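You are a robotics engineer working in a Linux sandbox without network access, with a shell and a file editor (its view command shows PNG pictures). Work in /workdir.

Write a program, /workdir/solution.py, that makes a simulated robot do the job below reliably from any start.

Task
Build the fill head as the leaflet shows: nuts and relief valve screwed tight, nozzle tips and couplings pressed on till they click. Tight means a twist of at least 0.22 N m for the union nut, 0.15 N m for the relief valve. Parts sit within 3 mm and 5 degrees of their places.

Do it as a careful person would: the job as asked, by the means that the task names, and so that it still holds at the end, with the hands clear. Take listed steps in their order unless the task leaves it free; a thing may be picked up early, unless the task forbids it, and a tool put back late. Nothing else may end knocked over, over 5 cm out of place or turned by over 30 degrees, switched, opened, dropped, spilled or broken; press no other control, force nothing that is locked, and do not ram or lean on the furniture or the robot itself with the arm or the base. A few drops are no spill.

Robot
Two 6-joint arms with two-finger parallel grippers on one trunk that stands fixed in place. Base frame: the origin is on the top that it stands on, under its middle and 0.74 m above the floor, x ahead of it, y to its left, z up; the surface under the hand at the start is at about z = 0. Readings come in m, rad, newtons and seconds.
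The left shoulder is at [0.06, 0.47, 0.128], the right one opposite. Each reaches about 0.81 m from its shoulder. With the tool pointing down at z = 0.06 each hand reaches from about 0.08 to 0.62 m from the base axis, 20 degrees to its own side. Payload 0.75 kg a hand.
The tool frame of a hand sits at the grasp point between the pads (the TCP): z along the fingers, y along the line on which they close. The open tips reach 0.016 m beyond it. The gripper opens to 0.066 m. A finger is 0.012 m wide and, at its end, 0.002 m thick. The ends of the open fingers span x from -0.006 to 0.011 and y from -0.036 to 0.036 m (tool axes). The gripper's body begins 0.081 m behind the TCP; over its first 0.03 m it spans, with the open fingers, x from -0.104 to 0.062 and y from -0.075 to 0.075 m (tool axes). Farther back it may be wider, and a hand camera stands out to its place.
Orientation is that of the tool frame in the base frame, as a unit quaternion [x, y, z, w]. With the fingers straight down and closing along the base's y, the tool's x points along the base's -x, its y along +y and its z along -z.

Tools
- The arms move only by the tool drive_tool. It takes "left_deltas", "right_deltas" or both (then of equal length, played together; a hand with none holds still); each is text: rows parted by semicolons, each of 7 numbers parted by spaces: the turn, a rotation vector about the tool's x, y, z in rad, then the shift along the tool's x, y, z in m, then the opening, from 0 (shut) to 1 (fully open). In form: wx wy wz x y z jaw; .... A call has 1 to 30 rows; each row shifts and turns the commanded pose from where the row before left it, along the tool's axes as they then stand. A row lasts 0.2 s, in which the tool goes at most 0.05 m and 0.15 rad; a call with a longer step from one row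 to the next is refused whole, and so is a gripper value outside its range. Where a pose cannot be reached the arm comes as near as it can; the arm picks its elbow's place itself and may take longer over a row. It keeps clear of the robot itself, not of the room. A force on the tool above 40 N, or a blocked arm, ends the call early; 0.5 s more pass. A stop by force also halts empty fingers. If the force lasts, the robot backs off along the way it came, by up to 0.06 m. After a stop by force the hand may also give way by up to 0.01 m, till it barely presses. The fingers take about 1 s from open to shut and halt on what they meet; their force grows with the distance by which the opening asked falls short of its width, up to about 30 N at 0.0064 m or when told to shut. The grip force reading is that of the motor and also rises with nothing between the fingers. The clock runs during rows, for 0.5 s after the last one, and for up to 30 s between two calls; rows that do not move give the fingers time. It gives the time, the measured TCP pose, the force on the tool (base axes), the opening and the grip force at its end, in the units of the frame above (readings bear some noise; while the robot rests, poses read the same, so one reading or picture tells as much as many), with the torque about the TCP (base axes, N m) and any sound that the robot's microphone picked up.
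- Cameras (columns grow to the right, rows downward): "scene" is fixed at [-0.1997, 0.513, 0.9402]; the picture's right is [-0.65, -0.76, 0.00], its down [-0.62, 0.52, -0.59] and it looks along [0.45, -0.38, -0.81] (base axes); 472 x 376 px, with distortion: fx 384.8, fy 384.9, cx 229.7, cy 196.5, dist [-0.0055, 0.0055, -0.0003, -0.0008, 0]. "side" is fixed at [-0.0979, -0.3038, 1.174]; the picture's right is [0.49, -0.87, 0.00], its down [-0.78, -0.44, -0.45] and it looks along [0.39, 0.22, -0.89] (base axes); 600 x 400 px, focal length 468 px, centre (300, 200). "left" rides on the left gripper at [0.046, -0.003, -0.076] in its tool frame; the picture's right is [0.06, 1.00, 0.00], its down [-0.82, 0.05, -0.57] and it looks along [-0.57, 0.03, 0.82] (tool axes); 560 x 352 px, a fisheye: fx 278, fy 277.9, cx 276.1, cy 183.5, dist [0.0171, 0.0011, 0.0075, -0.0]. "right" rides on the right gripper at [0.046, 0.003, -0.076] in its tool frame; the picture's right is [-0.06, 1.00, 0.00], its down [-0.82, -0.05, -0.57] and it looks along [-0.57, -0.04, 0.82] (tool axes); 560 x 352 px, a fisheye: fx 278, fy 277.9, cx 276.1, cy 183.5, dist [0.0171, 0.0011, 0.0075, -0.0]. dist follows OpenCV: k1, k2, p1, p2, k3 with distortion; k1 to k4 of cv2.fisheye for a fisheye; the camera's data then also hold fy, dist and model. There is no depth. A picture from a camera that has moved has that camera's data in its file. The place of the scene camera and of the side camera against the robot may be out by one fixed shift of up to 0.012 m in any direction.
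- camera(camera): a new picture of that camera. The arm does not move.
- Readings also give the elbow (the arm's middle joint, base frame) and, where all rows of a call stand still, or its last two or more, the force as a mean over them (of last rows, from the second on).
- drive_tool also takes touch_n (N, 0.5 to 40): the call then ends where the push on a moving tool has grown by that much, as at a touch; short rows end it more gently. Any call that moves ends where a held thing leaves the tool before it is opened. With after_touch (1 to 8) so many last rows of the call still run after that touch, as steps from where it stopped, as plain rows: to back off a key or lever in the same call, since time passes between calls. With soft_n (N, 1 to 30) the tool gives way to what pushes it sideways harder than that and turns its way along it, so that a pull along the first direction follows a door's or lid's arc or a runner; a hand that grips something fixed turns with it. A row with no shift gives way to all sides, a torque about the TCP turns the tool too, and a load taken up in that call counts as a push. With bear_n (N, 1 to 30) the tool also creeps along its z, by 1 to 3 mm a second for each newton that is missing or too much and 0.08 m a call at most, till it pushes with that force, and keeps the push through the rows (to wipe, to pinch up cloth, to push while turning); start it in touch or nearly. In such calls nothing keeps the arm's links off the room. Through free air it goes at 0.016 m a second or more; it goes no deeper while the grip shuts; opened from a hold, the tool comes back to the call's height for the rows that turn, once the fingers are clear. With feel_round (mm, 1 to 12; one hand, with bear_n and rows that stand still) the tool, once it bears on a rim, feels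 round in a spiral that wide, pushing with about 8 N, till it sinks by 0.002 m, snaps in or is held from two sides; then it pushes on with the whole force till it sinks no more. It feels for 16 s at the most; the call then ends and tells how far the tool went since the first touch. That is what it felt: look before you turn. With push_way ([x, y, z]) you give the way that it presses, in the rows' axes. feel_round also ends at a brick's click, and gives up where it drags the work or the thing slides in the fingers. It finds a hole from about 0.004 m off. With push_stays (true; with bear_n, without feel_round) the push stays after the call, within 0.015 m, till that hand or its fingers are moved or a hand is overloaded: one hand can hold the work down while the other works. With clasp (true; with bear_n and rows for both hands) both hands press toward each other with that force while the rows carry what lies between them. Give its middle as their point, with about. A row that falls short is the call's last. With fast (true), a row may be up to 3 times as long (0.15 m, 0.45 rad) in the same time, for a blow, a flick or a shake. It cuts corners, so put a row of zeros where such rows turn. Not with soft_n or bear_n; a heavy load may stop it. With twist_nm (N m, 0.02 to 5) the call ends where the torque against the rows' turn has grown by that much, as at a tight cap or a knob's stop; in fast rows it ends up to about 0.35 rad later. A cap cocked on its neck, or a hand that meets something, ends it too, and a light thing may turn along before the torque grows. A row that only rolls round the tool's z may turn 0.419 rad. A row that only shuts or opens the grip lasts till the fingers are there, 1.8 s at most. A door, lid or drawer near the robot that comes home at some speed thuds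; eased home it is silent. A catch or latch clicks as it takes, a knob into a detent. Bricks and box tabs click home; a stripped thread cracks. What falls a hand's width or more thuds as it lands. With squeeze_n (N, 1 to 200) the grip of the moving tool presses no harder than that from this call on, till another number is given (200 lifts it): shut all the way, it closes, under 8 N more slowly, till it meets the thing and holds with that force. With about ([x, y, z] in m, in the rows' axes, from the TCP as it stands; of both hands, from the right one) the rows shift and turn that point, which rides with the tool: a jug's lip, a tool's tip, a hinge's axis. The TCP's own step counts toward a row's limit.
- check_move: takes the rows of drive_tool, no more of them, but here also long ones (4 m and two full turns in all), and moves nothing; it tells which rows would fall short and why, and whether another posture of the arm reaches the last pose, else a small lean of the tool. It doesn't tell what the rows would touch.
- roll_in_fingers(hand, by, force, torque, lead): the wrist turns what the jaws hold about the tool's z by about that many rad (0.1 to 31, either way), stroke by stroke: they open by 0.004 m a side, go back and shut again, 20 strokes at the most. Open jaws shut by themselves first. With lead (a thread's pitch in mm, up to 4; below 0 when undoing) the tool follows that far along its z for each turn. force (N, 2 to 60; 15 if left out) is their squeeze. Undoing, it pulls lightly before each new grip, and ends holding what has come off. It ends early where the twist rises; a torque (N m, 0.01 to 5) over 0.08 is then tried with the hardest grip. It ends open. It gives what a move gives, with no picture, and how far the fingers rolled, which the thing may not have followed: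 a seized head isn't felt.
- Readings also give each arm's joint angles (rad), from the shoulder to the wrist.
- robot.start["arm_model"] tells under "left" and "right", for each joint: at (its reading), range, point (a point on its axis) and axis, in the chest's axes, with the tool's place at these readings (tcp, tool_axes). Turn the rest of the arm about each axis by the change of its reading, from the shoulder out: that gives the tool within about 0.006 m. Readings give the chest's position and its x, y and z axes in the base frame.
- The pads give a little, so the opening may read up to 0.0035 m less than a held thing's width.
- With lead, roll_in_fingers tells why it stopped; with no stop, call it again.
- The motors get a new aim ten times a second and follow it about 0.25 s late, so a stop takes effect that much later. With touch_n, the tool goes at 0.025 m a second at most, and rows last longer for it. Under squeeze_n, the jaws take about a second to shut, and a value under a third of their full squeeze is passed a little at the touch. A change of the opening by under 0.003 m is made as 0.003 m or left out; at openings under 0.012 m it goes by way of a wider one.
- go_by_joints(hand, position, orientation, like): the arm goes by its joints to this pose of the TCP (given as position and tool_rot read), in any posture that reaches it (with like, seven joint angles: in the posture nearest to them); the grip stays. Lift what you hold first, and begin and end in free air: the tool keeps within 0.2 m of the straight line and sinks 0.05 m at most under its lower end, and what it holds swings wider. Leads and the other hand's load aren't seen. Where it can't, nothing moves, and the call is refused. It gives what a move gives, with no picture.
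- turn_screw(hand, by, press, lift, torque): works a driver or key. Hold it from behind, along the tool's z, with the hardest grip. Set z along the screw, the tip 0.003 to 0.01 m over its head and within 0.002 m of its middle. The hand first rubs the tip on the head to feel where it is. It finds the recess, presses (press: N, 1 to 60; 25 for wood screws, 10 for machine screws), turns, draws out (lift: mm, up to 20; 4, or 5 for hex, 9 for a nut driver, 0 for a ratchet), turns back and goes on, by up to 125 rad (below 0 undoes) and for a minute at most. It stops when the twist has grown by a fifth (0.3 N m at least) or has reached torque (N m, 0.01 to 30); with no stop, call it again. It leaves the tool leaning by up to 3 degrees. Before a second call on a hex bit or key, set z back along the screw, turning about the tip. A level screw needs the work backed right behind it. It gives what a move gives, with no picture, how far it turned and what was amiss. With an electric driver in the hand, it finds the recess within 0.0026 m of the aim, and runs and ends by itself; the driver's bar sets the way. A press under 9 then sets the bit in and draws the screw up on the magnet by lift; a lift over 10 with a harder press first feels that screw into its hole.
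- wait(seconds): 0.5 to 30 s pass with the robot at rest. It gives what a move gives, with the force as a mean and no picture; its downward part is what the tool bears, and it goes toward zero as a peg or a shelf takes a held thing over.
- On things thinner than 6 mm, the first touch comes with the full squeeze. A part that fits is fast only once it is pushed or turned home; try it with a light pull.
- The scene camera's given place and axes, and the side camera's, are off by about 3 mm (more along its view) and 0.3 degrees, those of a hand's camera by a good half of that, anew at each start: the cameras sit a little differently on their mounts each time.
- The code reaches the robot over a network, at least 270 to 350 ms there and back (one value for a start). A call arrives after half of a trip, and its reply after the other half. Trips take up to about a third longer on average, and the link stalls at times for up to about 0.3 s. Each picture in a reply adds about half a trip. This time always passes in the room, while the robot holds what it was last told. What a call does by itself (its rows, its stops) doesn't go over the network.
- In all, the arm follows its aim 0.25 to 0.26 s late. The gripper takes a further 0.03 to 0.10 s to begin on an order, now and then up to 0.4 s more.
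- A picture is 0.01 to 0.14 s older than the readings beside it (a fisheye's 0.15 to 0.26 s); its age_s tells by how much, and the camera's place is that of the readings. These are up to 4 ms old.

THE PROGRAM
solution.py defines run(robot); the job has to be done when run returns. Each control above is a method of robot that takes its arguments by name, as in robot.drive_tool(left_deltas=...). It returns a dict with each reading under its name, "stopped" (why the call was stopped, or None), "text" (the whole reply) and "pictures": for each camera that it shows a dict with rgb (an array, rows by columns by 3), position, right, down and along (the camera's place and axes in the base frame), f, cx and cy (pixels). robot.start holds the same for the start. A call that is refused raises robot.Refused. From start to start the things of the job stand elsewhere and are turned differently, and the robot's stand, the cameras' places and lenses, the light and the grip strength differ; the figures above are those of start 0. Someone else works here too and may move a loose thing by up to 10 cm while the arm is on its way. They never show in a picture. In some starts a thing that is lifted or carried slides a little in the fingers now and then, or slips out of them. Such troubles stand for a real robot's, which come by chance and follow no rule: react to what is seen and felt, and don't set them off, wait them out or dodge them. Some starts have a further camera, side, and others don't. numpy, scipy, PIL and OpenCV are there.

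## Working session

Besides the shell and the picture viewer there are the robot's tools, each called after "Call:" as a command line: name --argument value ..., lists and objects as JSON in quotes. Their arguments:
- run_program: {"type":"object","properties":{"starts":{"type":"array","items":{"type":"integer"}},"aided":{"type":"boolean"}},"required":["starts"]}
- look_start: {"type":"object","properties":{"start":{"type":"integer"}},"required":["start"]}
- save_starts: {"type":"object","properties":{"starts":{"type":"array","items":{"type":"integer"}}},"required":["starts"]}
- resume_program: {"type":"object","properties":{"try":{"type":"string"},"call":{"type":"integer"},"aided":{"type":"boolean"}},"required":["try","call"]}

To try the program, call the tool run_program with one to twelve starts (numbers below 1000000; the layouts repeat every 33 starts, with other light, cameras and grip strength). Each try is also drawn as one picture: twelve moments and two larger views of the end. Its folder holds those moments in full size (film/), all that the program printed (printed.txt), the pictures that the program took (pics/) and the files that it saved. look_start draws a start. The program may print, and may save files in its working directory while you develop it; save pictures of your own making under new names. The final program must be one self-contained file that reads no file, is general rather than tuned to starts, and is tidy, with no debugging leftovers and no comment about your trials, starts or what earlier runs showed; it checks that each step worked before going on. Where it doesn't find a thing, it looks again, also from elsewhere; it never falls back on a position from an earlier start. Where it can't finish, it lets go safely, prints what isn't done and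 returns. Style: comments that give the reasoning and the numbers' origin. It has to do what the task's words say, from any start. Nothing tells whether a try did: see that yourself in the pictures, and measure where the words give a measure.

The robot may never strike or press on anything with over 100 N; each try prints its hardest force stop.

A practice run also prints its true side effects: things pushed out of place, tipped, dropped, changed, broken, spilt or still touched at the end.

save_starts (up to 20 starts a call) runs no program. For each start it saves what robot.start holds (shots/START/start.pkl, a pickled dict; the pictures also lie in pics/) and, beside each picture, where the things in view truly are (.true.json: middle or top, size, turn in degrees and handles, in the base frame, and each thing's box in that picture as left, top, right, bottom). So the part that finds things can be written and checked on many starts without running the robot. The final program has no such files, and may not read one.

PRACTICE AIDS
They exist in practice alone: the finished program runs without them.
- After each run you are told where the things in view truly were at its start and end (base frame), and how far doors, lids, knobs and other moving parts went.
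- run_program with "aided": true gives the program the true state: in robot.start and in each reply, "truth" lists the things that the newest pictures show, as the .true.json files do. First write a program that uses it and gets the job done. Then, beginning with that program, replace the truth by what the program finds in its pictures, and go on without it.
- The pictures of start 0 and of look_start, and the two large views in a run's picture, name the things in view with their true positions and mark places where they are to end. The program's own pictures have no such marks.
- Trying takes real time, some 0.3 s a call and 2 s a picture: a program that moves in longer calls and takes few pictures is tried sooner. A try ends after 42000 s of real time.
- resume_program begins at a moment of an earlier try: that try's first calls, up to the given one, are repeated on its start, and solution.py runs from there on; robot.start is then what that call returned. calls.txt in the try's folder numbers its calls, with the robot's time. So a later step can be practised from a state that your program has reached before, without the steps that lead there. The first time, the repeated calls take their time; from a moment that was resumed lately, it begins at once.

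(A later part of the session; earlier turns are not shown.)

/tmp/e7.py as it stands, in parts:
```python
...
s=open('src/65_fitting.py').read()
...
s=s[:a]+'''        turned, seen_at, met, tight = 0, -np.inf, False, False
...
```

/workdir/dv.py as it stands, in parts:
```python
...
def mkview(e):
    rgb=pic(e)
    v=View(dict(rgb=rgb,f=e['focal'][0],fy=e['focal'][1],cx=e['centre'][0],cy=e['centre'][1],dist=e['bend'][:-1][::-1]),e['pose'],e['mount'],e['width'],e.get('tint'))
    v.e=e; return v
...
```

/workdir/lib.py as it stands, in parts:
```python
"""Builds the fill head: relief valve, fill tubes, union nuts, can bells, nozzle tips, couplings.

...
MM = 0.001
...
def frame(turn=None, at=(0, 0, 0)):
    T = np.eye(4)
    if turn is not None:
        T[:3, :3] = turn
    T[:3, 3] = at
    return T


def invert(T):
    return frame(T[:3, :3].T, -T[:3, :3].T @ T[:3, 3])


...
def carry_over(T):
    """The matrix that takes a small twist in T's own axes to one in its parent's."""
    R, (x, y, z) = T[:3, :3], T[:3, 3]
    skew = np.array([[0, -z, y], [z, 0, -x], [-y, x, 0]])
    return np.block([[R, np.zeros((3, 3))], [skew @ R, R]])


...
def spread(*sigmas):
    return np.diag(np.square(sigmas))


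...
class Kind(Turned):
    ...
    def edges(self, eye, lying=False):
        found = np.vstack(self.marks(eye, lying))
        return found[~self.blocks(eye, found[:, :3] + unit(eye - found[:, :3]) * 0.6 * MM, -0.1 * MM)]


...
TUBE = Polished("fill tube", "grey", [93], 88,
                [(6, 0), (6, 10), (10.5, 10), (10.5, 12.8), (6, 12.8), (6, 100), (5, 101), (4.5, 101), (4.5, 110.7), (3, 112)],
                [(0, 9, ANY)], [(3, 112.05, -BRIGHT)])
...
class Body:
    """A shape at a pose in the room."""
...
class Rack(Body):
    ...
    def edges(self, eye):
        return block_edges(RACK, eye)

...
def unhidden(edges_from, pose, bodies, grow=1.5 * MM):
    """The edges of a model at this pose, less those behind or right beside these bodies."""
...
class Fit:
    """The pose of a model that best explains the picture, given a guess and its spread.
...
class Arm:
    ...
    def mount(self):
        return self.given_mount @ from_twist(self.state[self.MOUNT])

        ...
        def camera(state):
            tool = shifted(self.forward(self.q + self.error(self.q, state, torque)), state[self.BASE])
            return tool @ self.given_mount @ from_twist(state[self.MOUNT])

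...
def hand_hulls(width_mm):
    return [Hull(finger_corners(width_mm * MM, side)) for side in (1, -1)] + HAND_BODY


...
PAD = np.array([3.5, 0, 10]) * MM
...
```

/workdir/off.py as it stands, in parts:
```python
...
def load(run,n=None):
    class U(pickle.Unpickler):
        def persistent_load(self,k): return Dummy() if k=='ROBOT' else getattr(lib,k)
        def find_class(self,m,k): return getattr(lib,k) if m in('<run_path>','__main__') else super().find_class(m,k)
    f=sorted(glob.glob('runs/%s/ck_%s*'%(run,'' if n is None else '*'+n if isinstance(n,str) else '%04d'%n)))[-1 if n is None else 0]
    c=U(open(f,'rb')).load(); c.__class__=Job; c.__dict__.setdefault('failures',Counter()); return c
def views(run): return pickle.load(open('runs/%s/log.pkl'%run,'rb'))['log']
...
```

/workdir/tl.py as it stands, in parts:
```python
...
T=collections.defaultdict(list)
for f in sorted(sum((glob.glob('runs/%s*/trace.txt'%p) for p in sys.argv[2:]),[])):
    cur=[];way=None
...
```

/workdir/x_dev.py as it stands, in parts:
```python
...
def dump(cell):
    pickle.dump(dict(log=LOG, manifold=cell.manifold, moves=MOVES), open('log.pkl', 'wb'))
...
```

```bash
cd /workdir && cat dv.py | head -30; cat > t47.py <<'EOF'
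# held tubes: firm / slid fits with all edges or with thinned flanks
from off import *
import pickle
def fits(e,lying,slid_spread=None):
    v=mkview(e); grip=e['grip']; camera=invert(v.mount); kind=TUBE
    fingers=[Body(h,frame()) for h in hand_hulls(round(e['width']/MM)+2)[:2]]
    carry=carry_over(invert(grip)@frame(at=PAD))
    sp=(0.01*spread(0.012,0.02,0.012,1.2*MM,0.4*MM,1.2*MM), slid_spread if slid_spread is not None else spread(0.01,0.15,0.01,4*MM,0.3*MM,4*MM))
    F=[Fit(v,camera@grip,carry@s@carry.T,unhidden(lambda eye:kind.edges(eye,lying),grip,fingers,0.3*MM),v.lit) for s in sp]
    g=v.mount@F[1].pose; foot=(invert(grip)@g)[:3,3]*1e3
    return F[0].quality,F[1].quality,foot,F
if __name__=='__main__':
    out=[]
    for run in sorted(sum((glob.glob('runs/%s*'%p) for p in sys.argv[1:]),[])):
        run=run[5:]
        for i,e in enumerate(views(run)):
            if e['kind']=='fill tube' and os.path.exists(e['file']):
                lean=np.degrees(np.arctan2(e['grip'][0,2],-e['grip'][2,2]))
                a,b=fits(e,False),fits(e,True); out.append((run,i,lean,*a[:2],*a[2],*b[:2],*b[2]))
    pickle.dump(out,open('v/held.pkl','wb')); print(len(out))
EOF
time python t47.py 047 048 049 050
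```

```text
from lib import *
import pickle,util,time,sys
KINDS = TUBE, NUT, BELL, TIP, VALVE, COUPLING
np.set_printoptions(linewidth=200,suppress=True,precision=2)
def pic(e): return cv2.imdecode(e['png'],1) if 'png' in e else cv2.imread(e['file'])
def mkview(e):
    rgb=pic(e)
    v=View(dict(rgb=rgb,f=e['focal'][0],fy=e['focal'][1],cx=e['centre'][0],cy=e['centre'][1],dist=e['bend'][:-1][::-1]),e['pose'],e['mount'],e['width'],e.get('tint'))
    v.e=e; return v
def dots(im,uv,c,r=0,k=1):
    for p in uv:
        p=(int(round((p[0]+.5)*k-.5)),int(round((p[1]+.5)*k-.5))); cv2.circle(im,p,r,c,-1)
    return im
def rect(v,o,ex,ey,xr,yr,k=6,ticks=True):
    """picture resampled on the plane o+x*ex+y*ey (mm ranges), k px/mm, y up"""
    x,y=np.meshgrid(np.arange(xr[0],xr[1],1/k),np.arange(yr[1],yr[0],-1/k))
    uv=v.pixels(o+(x[...,None]*ex+y[...,None]*ey)*1e-3).astype(np.float32)
    im=np.clip(cv2.remap(v.rgb,uv,None,cv2.INTER_CUBIC),0,255).astype(np.uint8)
    if ticks:
        for a in range(-200,200,5):
            for b in range(-200,200,5):
                u,w=int((a-xr[0])*k),int((yr[1]-b)*k)
                if 0<=u<im.shape[1]-1 and 0<=w<im.shape[0]-1: im[w:w+2,u:u+2]=(255,0,255) if a%10 or b%10 else (255,255,0) if a and b else (255,0,0)
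    return imTraceback (most recent call last):
  File "/workdir/t47.py", line 17, in <module>
    if e['kind']=='fill tube' and os.path.exists(e['file']):
                                  ^^
NameError: name 'os' is not defined. Did you mean: 'ws'? Or did you forget to import 'os'?

real	0m0.449s
user	0m0.587s
sys	0m0.045s
```

```bash
cd /workdir && sed -i 's/^import pickle$/import pickle,os/' t47.py && time python t47.py 047 048 049 050 && python - <<'EOF'
import pickle,numpy as np
np.set_printoptions(linewidth=200,suppress=True,precision=2)
D=pickle.load(open('/workdir/v/held.pkl','rb')); A=np.array([d[2:] for d in D])
for lo,hi in ((-70,-57),(-57,-48),(-48,-41),(-41,-31),(-31,-18),(-18,0),(0,100),(-120,-70)):
    m=(A[:,0]>lo)&(A[:,0]<=hi)
    if m.any(): print(lo,hi,m.sum(),'all: firm %.2f slid %.2f foot sd'%tuple(np.median(A[m,1:3],0)),1.48*np.median(abs(A[m,3:6]),0),'| thin: firm %.2f slid %.2f'%tuple(np.median(A[m,6:8],0)),1.48*np.median(abs(A[m,8:11]),0), 'bias',np.median(A[m,8:11],0))
for d in D:
    if max(abs(d[5]),abs(d[7]),abs(d[10]),abs(d[12]))>3.5: print(d[0],d[1],'%.0f'%d[2],np.array(d[3:8]),np.array(d[8:]))
EOF
```

```text
395
-70 -57 31 all: firm 0.70 slid 0.73 foot sd [1.33 0.27 0.44] | thin: firm 0.70 slid 0.74 [2.13 0.25 0.44] bias [-1.29  0.09  0.08]
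-57 -48 21 all: firm 0.56 slid 0.66 foot sd [5.5  0.37 0.64] | thin: firm 0.54 slid 0.70 [7.6  0.32 1.12] bias [-5.13  0.11  0.76]
-48 -41 24 all: firm 0.66 slid 0.71 foot sd [2.06 0.27 0.72] | thin: firm 0.60 slid 0.66 [2.59 0.3  0.68] bias [-1.27  0.06 -0.32]
-41 -31 67 all: firm 0.61 slid 0.65 foot sd [0.97 0.2  0.29] | thin: firm 0.60 slid 0.65 [0.92 0.18 0.34] bias [ 0.06  0.02 -0.06]
-31 -18 88 all: firm 0.59 slid 0.63 foot sd [1.06 0.36 0.61] | thin: firm 0.59 slid 0.64 [1.01 0.4  0.72] bias [ 0.    0.02 -0.36]
-18 0 156 all: firm 0.65 slid 0.69 foot sd [2.64 0.28 1.19] | thin: firm 0.65 slid 0.71 [2.66 0.32 1.07] bias [-0.11  0.01 -0.6 ]
0 100 5 all: firm 0.45 slid 0.55 foot sd [2.13 0.8  1.71] | thin: firm 0.42 slid 0.45 [2.8  0.73 2.54] bias [ 1.59 -0.49  1.72]
-120 -70 3 all: firm 0.40 slid 0.65 foot sd [17.81  0.65  0.85] | thin: firm 0.47 slid 0.61 [17.08  0.67  4.49] bias [11.54 -0.45  3.04]
047_start29 81 -37 [ 0.39  0.54 -3.56 -0.34  0.27] [ 0.33  0.42 -2.98 -0.39 -0.48]
047_start29 88 -25 [ 0.54  0.56  0.33 -0.05 -0.93] [ 0.56  0.58 -5.27 -0.03 -1.18]
047_start30 76 -11 [ 0.65  0.66 -5.77  0.07 -2.45] [ 0.66  0.65 -5.79  0.17 -2.13]
047_start30 80 -12 [ 0.69  0.7  -4.82 -0.08 -2.57] [ 0.67  0.67 -4.91 -0.03 -2.43]
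047_start31 160 -11 [ 0.59  0.53 -3.61  0.13 -0.97] [ 0.62  0.64 -0.37  0.04 -0.88]
047_start31 161 -11 [ 0.54  0.55 -3.95  0.06 -1.6 ] [ 0.56  0.57 -3.67 -0.39 -1.47]
047_start32 67 -25 [ 0.65  0.61 -4.24  0.05 -0.44] [ 0.63  0.59 -4.61  0.39  0.04]
047_start32 76 -11 [ 0.68  0.56 -4.65  0.56 -1.  ] [ 0.68  0.69 -0.17  0.22 -0.47]
047_start32 82 -11 [ 0.71  0.64 -4.48  0.25 -0.99] [ 0.7   0.62 -4.57  0.25 -0.42]
047_start42 61 -62 [ 0.53  0.61 -3.38  0.23  1.55] [ 0.47  0.61 -5.66  0.18  1.83]
047_start42 62 -63 [ 0.51  0.61 -3.97  0.07  1.92] [ 0.46  0.64 -3.17  0.17  1.74]
047_start42 72 -25 [ 0.71  0.65 -3.44  0.36 -0.25] [ 0.73  0.67 -3.63  0.51  0.1 ]
047_start42 76 -12 [ 0.75  0.7  -2.1   0.03 -0.91] [ 0.77  0.65 -5.73  0.53 -0.74]
047_start43 103 -25 [ 0.57  0.59 -4.97 -0.14 -1.23] [ 0.53  0.58 -0.13  0.28 -0.4 ]
047_start43 104 -25 [ 0.56  0.6  -4.88  0.39 -1.37] [ 0.53  0.6  -4.99  0.47 -1.31]
047_start43 110 -26 [ 0.59  0.63 -0.98 -0.04 -0.3 ] [ 0.54  0.56 -6.11 -0.76  0.08]
047_start43 113 -26 [ 0.54  0.56 -4.87 -0.26 -0.91] [ 0.52  0.55 -0.16  0.22 -1.02]
047_start44 73 -11 [ 0.64  0.59 -3.99  0.48 -0.2 ] [ 0.62  0.61 -3.98  0.7   0.38]
047_start44 78 -11 [ 0.72  0.64 -4.99 -0.09 -1.34] [ 0.73  0.65 -5.11 -0.06 -0.87]
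047_start88 101 -25 [ 0.55  0.54 -4.81 -0.16 -0.96] [ 0.55  0.57 -4.78 -0.01 -1.14]
047_start88 105 -11 [ 0.68  0.65 -3.62 -0.11 -1.93] [ 0.67  0.63 -3.77  0.07 -1.09]
047_start88 113 -11 [ 0.56  0.58 -3.74  0.39 -1.07] [ 0.57  0.59 -3.58  0.64 -1.11]
047_start88 114 -11 [ 0.57  0.53 -4.82  0.29 -1.39] [ 0.6   0.56 -4.69 -0.44 -1.39]
048_start34 74 -25 [ 0.66  0.63 -2.14  0.11 -0.12] [ 0.67  0.64 -5.92  0.42  0.17]
048_start34 78 -11 [ 0.73  0.65 -4.16  0.14 -0.8 ] [ 0.73  0.66 -4.13  0.43 -0.18]
048_start35 73 -38 [ 0.52  0.6  -5.15  0.24  0.15] [ 0.47  0.53 -5.18  0.3   0.07]
048_start35 74 -39 [ 0.57  0.63 -4.05  0.05 -0.07] [ 0.54  0.5  -2.46  0.2  -2.1 ]
048_start35 75 -39 [ 0.38  0.65 -8.01  0.55  0.98] [ 0.31  0.61 -8.12  0.61  0.98]
048_start35 78 -44 [ 0.54  0.66 -6.61 -0.4   0.41] [ 0.51  0.66 -6.63 -0.42  0.41]
048_start35 80 -47 [ 0.53  0.62 -4.13 -0.2   0.08] [ 0.52  0.64 -4.23 -0.22  0.12]
048_start35 85 -25 [ 0.64  0.65 -0.08  0.36  0.14] [ 0.65  0.65 -5.29  0.78  0.26]
048_start35 89 -12 [ 0.76  0.69 -4.12  0.03 -1.  ] [ 0.75  0.66 -4.05  0.33 -0.62]
048_start36 105 -25 [ 0.6   0.61 -4.09 -0.03 -0.69] [ 0.56  0.6  -4.17 -0.05 -0.77]
048_start36 107 -25 [ 0.61  0.6  -6.28 -0.23 -0.85] [ 0.58  0.59 -6.41 -0.29 -0.68]
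048_start36 111 -11 [ 0.65  0.62 -3.8   0.46 -0.27] [ 0.66  0.65 -3.88  0.52  0.07]
048_start36 113 -11 [ 0.64  0.62 -4.6   0.03 -0.91] [ 0.66  0.63 -4.71  0.05 -0.4 ]
048_start37 102 -11 [ 0.67  0.62 -1.72  0.18 -0.71] [ 0.7   0.58 -4.98 -1.5  -0.21]
048_start37 114 -12 [ 0.73  0.67 -4.46 -0.21 -1.25] [ 0.75  0.68 -4.59 -0.33 -0.88]
048_start45 72 -11 [ 0.67  0.64 -2.28 -0.05 -1.03] [ 0.67  0.65 -6.07  0.01 -0.77]
048_start46 65 -45 [ 0.48  0.69  3.71 -0.77 -1.36] [ 0.37  0.67  3.86 -0.76 -1.42]
048_start46 80 -12 [ 0.66  0.63 -4.04  0.06 -1.66] [ 0.66  0.61 -3.94  0.55 -1.16]
048_start47 77 -11 [ 0.44  0.64 -3.6   0.41 -4.62] [ 0.35  0.65 -3.77  0.48 -3.78]
048_start64 84 -11 [ 0.69  0.67 -1.8   0.12 -1.01] [ 0.69  0.64 -5.15  0.48 -0.81]
049_start38 66 -12 [ 0.71  0.68 -0.4   0.01  0.1 ] [ 0.7   0.61 -4.98  0.11 -0.54]
049_start38 74 -11 [ 0.65  0.61 -4.74 -0.02 -1.58] [ 0.66  0.61 -4.87  0.1  -1.05]
049_start39 116 -25 [ 0.61  0.59 -4.38  0.22 -0.89] [ 0.58  0.61 -4.36  0.26 -1.  ]
049_start40 66 -25 [ 0.63  0.63 -5.39 -0.15 -0.9 ] [ 0.61  0.65 -5.53 -0.16 -0.67]
049_start40 70 -11 [ 0.69  0.68 -4.18 -0.19 -2.1 ] [ 0.69  0.67 -4.26 -0.28 -1.64]
049_start40 75 -11 [ 0.69  0.67 -4.06  0.17 -1.73] [ 0.68  0.64 -4.16  0.1  -1.33]
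049_start41 74 -25 [ 0.56  0.58 -0.05  0.33  0.05] [ 0.56  0.59 -6.   -0.11 -0.1 ]
049_start41 78 -11 [ 0.65  0.56 -3.76  0.16 -1.22] [ 0.66  0.66 -0.17  0.28 -0.36]
049_start41 79 -11 [ 0.58  0.58 -5.06  0.07 -1.39] [ 0.59  0.58 -5.09  0.05 -1.19]
049_start41 87 -12 [ 0.67  0.6  -4.73 -0.21 -1.57] [ 0.69  0.61 -4.79 -0.17 -1.36]
049_start48 71 -25 [ 0.55  0.63 -5.97  0.28 -1.18] [ 0.56  0.65 -6.06  0.25 -0.98]
049_start48 75 -12 [ 0.68  0.63 -5.36 -0.09 -2.36] [ 0.69  0.62 -5.46 -0.12 -1.85]
049_start49 73 -37 [0.48 0.57 3.06 0.29 0.82] [0.53 0.54 3.59 0.39 0.7 ]
049_start50 65 -52 [ 0.5   0.56 -5.18  0.21  0.74] [ 0.51  0.57 -5.37  0.21  0.91]
049_start50 70 -25 [ 0.57  0.53 -4.02 -0.35 -0.7 ] [ 0.56  0.55 -4.03 -0.6  -0.54]
049_start50 75 -12 [ 0.65  0.58 -4.45 -0.14 -1.01] [ 0.66  0.56 -4.58 -0.46 -0.28]
049_start50 76 -12 [ 0.65  0.6  -4.9   0.16 -0.93] [ 0.65  0.66 -0.59  0.08 -0.04]
049_start50 81 -11 [ 0.59  0.58 -4.42  0.03 -1.7 ] [ 0.59  0.57 -4.49 -0.01 -1.36]
049_start99 65 -52 [0.32 0.61 3.75 0.7  0.85] [0.3  0.65 2.48 0.66 0.8 ]
049_start99 70 -37 [ 0.59  0.67  3.52  0.14 -0.61] [ 0.45  0.61  3.63  0.19 -0.7 ]
049_start99 83 -11 [ 0.7   0.69 -4.18 -0.05 -1.85] [ 0.68  0.68 -4.21 -0.01 -2.05]
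050_start51 82 -12 [ 0.66  0.62 -4.61 -0.22 -1.1 ] [ 0.73  0.64 -4.67 -0.22 -0.92]
050_start53 61 -62 [ 0.22  0.68 -4.1  -1.46  5.18] [ 0.2   0.66 -6.59 -1.32  5.7 ]
050_start53 62 -62 [  0.33   0.74 -13.95   0.84   2.85] [  0.28   0.74 -12.45   0.62   2.94]
050_start53 76 -68 [ 0.7   0.74 -1.94 -0.12  0.3 ] [ 0.71  0.75 -3.7   0.08 -0.1 ]
050_start53 83 -71 [ 0.33  0.71 17.3  -1.73  5.7 ] [ 0.37  0.63 15.45 -1.57  5.69]
050_start53 126 -10 [ 0.66  0.64 -4.83  0.26 -1.17] [ 0.7   0.64 -4.91  0.31 -0.76]
050_start53 129 -37 [  0.32   0.62   2.37   0.12 -11.78] [  0.23   0.68   2.57   0.05 -11.86]
050_start53 134 -25 [ 0.11  0.39 -2.4  -3.72 -1.77] [ 0.09  0.29 17.03  0.97 -2.24]
050_start53 135 -25 [ 0.14  0.35 -8.22 -3.56  0.27] [  0.15   0.33 -18.05  -2.04  10.36]
050_start53 136 -25 [  0.27   0.47  -9.02   0.27 -14.93] [ 0.19  0.28 -3.96  0.29 -8.33]
050_start53 137 -31 [ 0.4   0.68  3.07  0.05 -7.89] [ 0.32  0.73  3.24  0.05 -8.17]
050_start53 140 -62 [ 0.3   0.63 14.84  0.96  3.22] [ 0.26  0.57 14.94  0.98  3.22]
050_start53 141 -61 [  0.37   0.59 -15.96  -0.41  -3.21] [  0.46   0.63 -17.71  -0.35   0.62]
050_start54 64 -62 [ 0.33  0.61 -0.74  1.25  3.76] [  0.24   0.63 -10.15   0.67   4.8 ]
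050_start54 65 -62 [  0.43   0.61 -17.37  -0.55   0.86] [  0.47   0.65 -17.04  -0.17   1.22]
050_start54 66 -55 [  0.62   0.66 -11.97  -0.55   0.24] [  0.57   0.66 -10.67  -0.41  -0.55]
050_start54 67 -55 [  0.43   0.69 -14.53   1.23   1.42] [  0.42   0.71 -18.6    1.49   3.9 ]
050_start54 68 -55 [  0.56   0.69 -13.68  -0.64   1.53] [  0.49   0.72 -23.17   0.3    4.81]
050_start54 69 -55 [  0.54   0.69 -14.97   0.22   1.25] [  0.49   0.78 -21.98   0.85   5.33]
050_start54 70 -55 [  0.65   0.69 -13.64  -0.49   1.19] [  0.56   0.78 -20.15   0.19   5.22]
050_start54 71 -55 [ 0.54  0.68 -3.71  1.03 -0.5 ] [  0.51   0.71 -26.26   1.31   7.16]
050_start54 72 -56 [ 0.63  0.63 -2.27  0.12  0.12] [  0.58   0.7  -23.8    0.35   6.74]
050_start54 73 -56 [  0.55   0.63 -16.38  -0.56   2.35] [  0.54   0.71 -27.85   0.47   7.73]
050_start54 74 -57 [  0.6    0.66 -17.85  -0.32   3.76] [  0.51   0.71 -21.41  -0.07   6.76]
050_start54 75 -57 [ 0.59  0.63 -3.97 -0.09  0.43] [ 0.58  0.61 -5.13 -0.07  0.55]
050_start54 167 -25 [ 0.59  0.62 -3.34  0.28 -0.69] [ 0.59  0.6  -7.    0.05 -0.67]
050_start54 170 -90 [ 0.4   0.59 12.03 -0.44  0.51] [ 0.47  0.57 11.54 -0.45  0.62]
050_start54 171 -88 [ 0.57  0.65  7.58  0.21 -0.58] [0.52 0.61 0.34 0.09 3.04]
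050_start54 176 61 [ 0.45  0.51  3.57  0.56 -1.23] [ 0.42  0.43 -5.03  0.2   8.13]
050_start58 77 -11 [ 0.78  0.67 -4.98 -0.19 -1.63] [ 0.77  0.65 -5.04 -0.3  -1.02]
050_start58 81 -11 [ 0.56  0.66 -4.5   0.04 -3.03] [ 0.47  0.65 -4.62  0.22 -2.34]
050_start59 80 -11 [ 0.64  0.65 -3.63  0.11 -2.14] [ 0.63  0.62 -3.76  0.08 -2.04]
050_start59 85 -12 [ 0.62  0.63 -4.83  0.01 -2.14] [ 0.62  0.61 -4.86 -0.1  -1.72]
050_start60 71 -12 [ 0.43  0.63 -5.94 -0.65 -0.11] [ 0.42  0.64 -4.18 -0.61 -0.29]
050_start60 80 -11 [ 0.65  0.63 -4.43 -0.08 -1.75] [ 0.64  0.6  -4.49  0.03 -1.55]
real	1m29.782s
user	1m26.920s
sys	0m3.355s
```

```bash
cd /workdir; ls; wc -l src/*.py
```

```text
D.pkl
__pycache__
a1.py
a10.py
a11.py
a12.py
a2.py
a3.py
a4.py
a5.py
a6.py
a7.py
a8.py
a9.py
base0.py
build.sh
bv.py
ck.py
cv.py
dev.py
dv.py
e1.py
e10.py
e11.py
e12.py
e13.py
e14.py
e15.py
e2.py
e3.py
e4.py
e5.py
e6.py
e7.py
e8.py
e9.py
ed.py
ev.sh
fake.py
fitshape.py
fr.py
fv.py
kin0.py
lib.py
lv.py
off.py
old_press.py
ov.py
pf.py
pics
pl.py
poses.pkl
pu.py
py.py
pz.py
runs
seg.sh
shots
sk.py
sl.py
solution.py
src
st.py
start0
sv.py
sw.py
sz.py
t1.py
t10.py
t11.py
t12.py
t13.py
t14.py
t2.py
t20.py
t21.py
t22.py
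t23.py
t24.py
t25.py
t26.py
t27.py
t28.py
t3.py
t30.py
t31.py
t32.py
t33.py
t34.py
t35.py
t36.py
t37.py
t38.py
t39.py
t4.py
t40.py
t41.py
t42.py
t43.py
t44.py
t45.py
t46.py
t47.py
t5.py
t6.py
t7.py
t8.py
t9.py
tl.py
tt.sh
un.py
util.py
v
x_base.py
x_close.py
x_dev.py
x_drop.py
x_e.py
x_h.py
x_probe.py
x_survey.py
   108 src/10_geometry.py
   127 src/20_shapes.py
   232 src/25_things.py
   199 src/30_camera.py
   214 src/35_plan.py
   306 src/40_arm.py
    91 src/45_space.py
   241 src/50_cell.py
   153 src/55_grasps.py
    99 src/58_ways.py
   179 src/60_hands.py
   172 src/65_fitting.py
   122 src/70_job.py
  2243 total
```

```bash
cd /workdir; cat src/55_grasps.py src/58_ways.py
```

```text
# --------------------------------------------------------------------------
# Choosing grips. The parts are round, so a grip is given by its style and
# by the hand's spin about the part's axis.
# --------------------------------------------------------------------------

# As a rule the pads close across the part's axis at its waist, and the hand leans from that axis.
# A part that lies against something is pinched wherever there is room: askew, at any share of its length.
Style = namedtuple("Style", "lean skew share", defaults=[0, None])
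STYLES = [Style(np.radians(lean)) for lean in [0, 180] + [
    side * lean for lean in (12, 25, 37, 45, 52, 62, 76, 90, 106, 120, 135, 155) for side in (1, -1)]]
PINCHES = [Style(*each) for each in product(np.radians(np.arange(54, 136, 9)), np.arange(16) * np.pi / 8, (0.2, 0.5, 0.8))]
SPINS = np.arange(24) * np.pi / 12
# The point (tool axes) that grips: in the pads' middle, 6 mm short of their ends.
PAD = np.array([3.5, 0, 10]) * MM
# Beyond this tilt of the hand its body meets the table or the manifold.
MOST_TILT = 1.1
# A push at a greater lean bends the wrist too much to stay straight.
MOST_PRESSING_LEAN = 0.5
# What a hand must keep from other things at a grip; it is placed to about 1.5 mm.
LEAST_GAP, EASY_GAP = 2.5 * MM, 12 * MM
# What it is worth to save setting a part down once more, against tilt (rad) and tight gaps.
LEG_COST = 3
# The room between each open finger and the part, and what it costs to have less of it.
SPARES = (5 * MM, 0), (2.5 * MM, 1.5)


@lru_cache(None)
def grip_for(kind, style):
    """A part's pose in the tool, and its width between the pads.

    At lean 0 its top points at the wrist; above 0, to the fisheye's side.
    """
    turn = rot_y(np.pi / 2 - style.lean) @ rot_z(style.skew) @ rot_y(np.pi / 2)
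    if not style.share:
        return frame(turn, PAD - kind.waist * turn[:, 2]), kind.girth
    grip = frame(turn, PAD - style.share * kind.length * turn[:, 2])
    x, y, _ = (apply(grip, kind.skin) - PAD).T
    y = y[abs(x) < 12 * MM]
    return shifted(grip, -(y.max() + y.min()) / 2 * Y), np.ptp(y)


def strain(q):
    """A cost that grows near the joints' limits and the stretched elbow, where the arm is placed less well."""
    cramped = np.maximum(0.3 - np.minimum(q - LOWEST, HIGHEST - q), 0).sum()
    return 0.3 * abs(q[3]) + 0.1 * abs(q[5]) + 4 * cramped + 2.5 * max(1.1 - q[2], 0)


Hold = namedtuple("Hold", "cost arm style grip tool width opening")
Leg = namedtuple("Leg", "cost start take goal give")


class Station:
    """A pose at which a part is taken up or set down, by a straight move of rise from above."""

    def __init__(self, planner, space, kind, pose, rise, seat=None):
        self.arms, self.failures, self.manifold = planner.arms, planner.failures, planner.manifold
        self.space, self.kind, self.pose, self.rise = space, kind, pose, rise
        self.seat, self.holds = seat, {}

    def hold(self, arm, style):
        """The best way for this arm to hold the part here in this style; None if there is none."""
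        if (arm, style) not in self.holds:
            self.holds[arm, style] = self.search(arm, style)
        return self.holds[arm, style]

    def search(self, arm, style):
        kind, standing = self.kind, abs(self.pose[2, 2]) > 0.99
        if style.share and standing and (self.pose[2, 2] > 0 or style.skew % np.pi):
            return None
        # A nut's ends differ only by their holes, so the camera has to face its top before it may go on a tube.
        if kind is NUT and not standing and -1.2 < style.lean < 0:
            return None
        if self.seat and self.seat.pressed and abs(style.lean) > MOST_PRESSING_LEAN:
            return None
        options, best, axis = [], None, along(self.pose[:3, 2], self.pose[:3, 3])
        grip, width = grip_for(kind, style)
        if style.share:     # the pads hold best square to the part, near its middle, and not on a cone
            radii = np.interp(style.share * kind.length + np.array([-MM, MM]), *kind.profile.T[::-1])
            doubt = 2 * abs(np.sin(2 * style.skew)) + 3 * abs(style.share - 0.5) + min(2 * np.ptp(radii) / MM, 4)
        else:               # at a lean of 0.47 the fisheye sees a part end on, and can't tell where a long one's foot is
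            doubt = (kind.length / 0.09) ** 2 * np.exp(-((style.lean - 0.47) / 0.4) ** 2)
        # The fingers close along a level line: any line will do for a standing part.
        for spin in SPINS if standing else (0, np.pi):
            tool = axis @ frame(rot_z(spin)) @ invert(grip)
            tilt = np.arccos(-tool[2, 2].clip(-1, 1))
            if tilt < MOST_TILT and (q := arm.joints_for(tool, False)) is not None:
                cost = strain(q) + tilt + doubt + self.failures[kind, arm, style] + 2.5 * self.blindness(arm, tool)
                options += [Hold(cost + extra, arm, style, grip, tool, width, width + 2 * spare)
                            for spare, extra in SPARES if width + 2 * spare < FULL_OPENING]
        for option in sorted(options, key=lambda hold: hold.cost):
            if best and option.cost > best.cost:
                break
            gap = self.gap(option)
            cost = option.cost + 3 * max(0, 1 - gap / EASY_GAP)
            if gap > LEAST_GAP and (not best or cost < best.cost):
                best = option._replace(cost=cost)
        return best

    def blindness(self, arm, tool):
        """Over a seat the hand is placed by the plate's outline: 0 if it sees 0.3 m of that, 1 if none."""
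        if not self.seat:
            return 0
        camera = shifted(tool, (self.rise - 10 * MM) * Z) @ arm.given_mount
        x, y, z = apply(invert(camera) @ self.manifold, PLATE_OUTLINE).T
        above_fingers = (abs(x) < 1.3 * z) & (-0.7 * z < y) & (y < 0.3 * abs(x))
        return max(0, 1 - above_fingers.sum() / 60)

    def gap(self, hold):
        """The least gap that the open hand keeps on its way down to a hold."""
        arm, path, least = hold.arm, [], np.full(3, np.inf)
        for height in np.linspace(0, self.rise, 2 + int(self.rise / (25 * MM))):
            path.insert(0, arm.joints_for(shifted(hold.tool, height * Z), False))
            if path[0] is None:
                return 0
            least = np.minimum(least, self.space.gaps(arm, path[0], hold.opening))
            # Near the base the robot has to be asked; the less likely its consent, the tighter the hold counts.
            gap = min(*least[:2], np.interp(least[2], [-1.5 * BERTH_DOUBT, 0], [LEAST_GAP, EASY_GAP]))
            if gap <= LEAST_GAP:
                return 0
        return gap if least[2] > 0 or arm.allows(path) else 0

    def link(self, other, styles=STYLES):
        """The best leg by which one arm brings the part from here to another station, or None."""
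        first, second = sorted((self, other), key=lambda station: -len(station.holds))
        legs = [Leg(self.hold(*how).cost + other.hold(*how).cost, self, self.hold(*how), other, other.hold(*how))
                for how in product(self.arms, styles) if first.hold(*how) and second.hold(*how)]
        return min(legs, key=lambda leg: leg.cost, default=None)


def cheapest(ways):
    return min(ways, key=lambda way: sum(leg.cost + LEG_COST for leg in way), default=None)


def plan_way(start, goal, stops):
    """The legs that bring a part from start to goal, set down at up to two of the stops between."""
    ways = [[leg] for leg in [start.link(goal)] if leg]
    if ways and ways[0][0].cost < LEG_COST + 2:
        return ways[0]
    if not any(start.hold(*how) for how in product(start.arms, STYLES)):
        return None
    firsts, lasts = [], []
    for stop in stops:
        last = stop.link(goal)
        first = start.link(stop) if last or len(firsts) < 24 else None
        firsts, lasts = firsts + [first] * bool(first), lasts + [last] * bool(last)
        if first and last:
            ways.append([first, last])
            if len(ways) > 8:
                break
    if not ways:
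        pairs = sorted(product(firsts, lasts), key=lambda pair: pair[0].cost + pair[1].cost)
        ways = islice(([first, middle, last] for first, last in pairs if (middle := first.goal.link(last.start))), 12)
    return cheapest(ways)
class Planner(Cell):
    RISE = 40 * MM      # over a loose part: the fingers then clear its neighbours, and it fills the picture

    def __init__(self, robot):
        super().__init__(robot)
        # How often a grip (kind, arm, lean) has come to nothing; it costs that much more.
        self.failures = Counter()

    def seat_pose(self, seat, height=0.0):
        return shifted(self.manifold, seat.place + height * Z)

    def bare_spots(self, part):
        """Places on the table with room for a part and the fingers, spread out, the most useful first."""
        grid = np.array(list(product(np.arange(0.1, 0.5, 0.02), np.arange(-0.5, 0.5, 0.02), [10 * MM])))
        room = np.min([body.distance(grid) for body in self.bodies([part])], 0) - part.shape.length / 2
        free = (room > 25 * MM) & (np.min([norm(grid - arm.shoulder) for arm in self.arms], 0) > 0.27)
        grid, room = grid[free], room[free]
        # Both arms reach best in the middle, in front of the manifold.
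        worth = np.minimum(room, 60 * MM) * 4 - norm(grid - 0.18 * X)
        spots = []
        for spot in grid[np.argsort(-worth)]:
            if all(norm(spot - other) > 0.05 + 0.12 * abs(spot[1]) for other in spots):
                spots.append(spot)
        return spots

    def stops(self, part, space, rests, seat=None):
        """Stations at which a part may wait: a tube in a free port, anything on the table."""
        kind = part.shape
        for other in self.seats if kind is TUBE else ():
            inside = self.seat_pose(other, 30 * MM)[None, :3, 3]
            taken = any(each.distance(inside)[0] < 0 for each in self.parts if each.state != "held")
            if other.kind is TUBE and other is not seat and not taken:
                yield self.seat_station(other, space)
        for spot, rest in product(self.bare_spots(part), rests):
            for yaw in np.arange(12) * 5 * np.pi / 6 if rest else [0]:
                yield Station(self, space, kind, kind.resting(rest, yaw, spot), self.RISE)

    def seat_station(self, seat, space, rise=None):
        height = 0 if seat.pressed else seat.rest
        return Station(self, space, seat.kind, self.seat_pose(seat, height), rise or seat.entry - height + 15 * MM, seat)

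    def way(self, part, seat):
        space = Space(self.bodies([part]))
        start = Station(self, space, part.shape, part.pose, self.RISE)
        return plan_way(start, self.seat_station(seat, space), self.stops(part, space, part.shape.rests[:2], seat))

    def to_come(self, kind):
        """What is yet to be fitted before the last part of this kind is needed."""
        last = max(k for k, seat in enumerate(self.seats) if seat.kind is kind)
        return [Body(seat.kind, self.seat_pose(seat)) for seat in self.seats[:last] if not seat.part]

    def cornered(self, part):
        """Whether a part lies so near the manifold that the fill head, as it grows, will cut it off."""
        coming = self.to_come(part.shape)
        if all(body.distance(part.middle()[None])[0] > 0.15 for body in coming):
            return False
        later = Station(self, Space(self.bodies(self.loose()) + coming), part.shape, part.pose, self.RISE)
        return not any(later.gap(hold) > 2 * LEAST_GAP for how in product(self.arms, STYLES) if (hold := later.hold(*how)))

    def removal(self, part, crowded):
        """A leg that brings a part into the open, away from a crowded place; None if there is none."""
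        kind, bodies = part.shape, self.bodies([part])
        start = Station(self, Space(bodies), kind, part.pose, self.RISE)
        # What stands on its head is laid on its side; no hand can turn it further in one go.
        stops = self.stops(part, Space(bodies + self.to_come(kind)), [np.pi / 2] if part.pose[2, 2] < -0.9 else kind.rests[:2])
        legs = (start.link(stop, STYLES + PINCHES) for stop in stops if not stop.seat and norm(stop.pose[:3, 3] - crowded) > 0.1)
        return min(islice(filter(None, legs), 4), key=lambda leg: leg.cost, default=None)

    def next_leg(self, seat):
        """The part to take up next for this seat, and where to bring it."""
        for part in self.loose():
            if part.shape is not seat.kind and self.cornered(part) and (leg := self.removal(part, part.middle())):
                return part, leg
        for part in self.candidates(seat):
            if way := self.way(part, seat):
                return part, way[0]
        # With no way for it, a part, or else one of its neighbours, is first brought into the open.
        for blocked in (part.middle() for part in self.candidates(seat)):
            for part in sorted(self.loose(), key=lambda part: norm(part.middle() - blocked)):
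                if norm(part.middle() - blocked) < 0.1 and (leg := self.removal(part, blocked)):
                    return part, leg
        # What was taken for such a part may be something else, so all of them are sought afresh.
        for part in self.loose():
            part.state = "lost" if part.shape is seat.kind else part.state
        raise Trouble("there is no " + seat.kind.name + " that a hand can bring")

    def loose(self):
        return [part for part in self.parts if part.state == "loose"]

    def candidates(self, seat):
        """The loose parts that may go on a seat: one that is perched on it, upright ones, then the nearest."""
        parts = [part for part in self.loose() if part.shape is seat.kind]
        if seat.kind is COUPLING:
            # The grey one goes on first, and is told by being at least 1.7 times as bright as the black one.
            parts.sort(key=lambda part: -part.shade)
            told = len(parts) < 2 or parts[0].shade > 1.3 * parts[1].shade
            return parts[:1] if told and COUPLING not in self.missing() else []
        away = {part: norm((part.middle() - self.seat_pose(seat)[:3, 3])[:2]) for part in parts}
        return sorted(parts, key=lambda part: (away[part] > 20 * MM, part.pose[2, 2] < 0.99, away[part]))
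```

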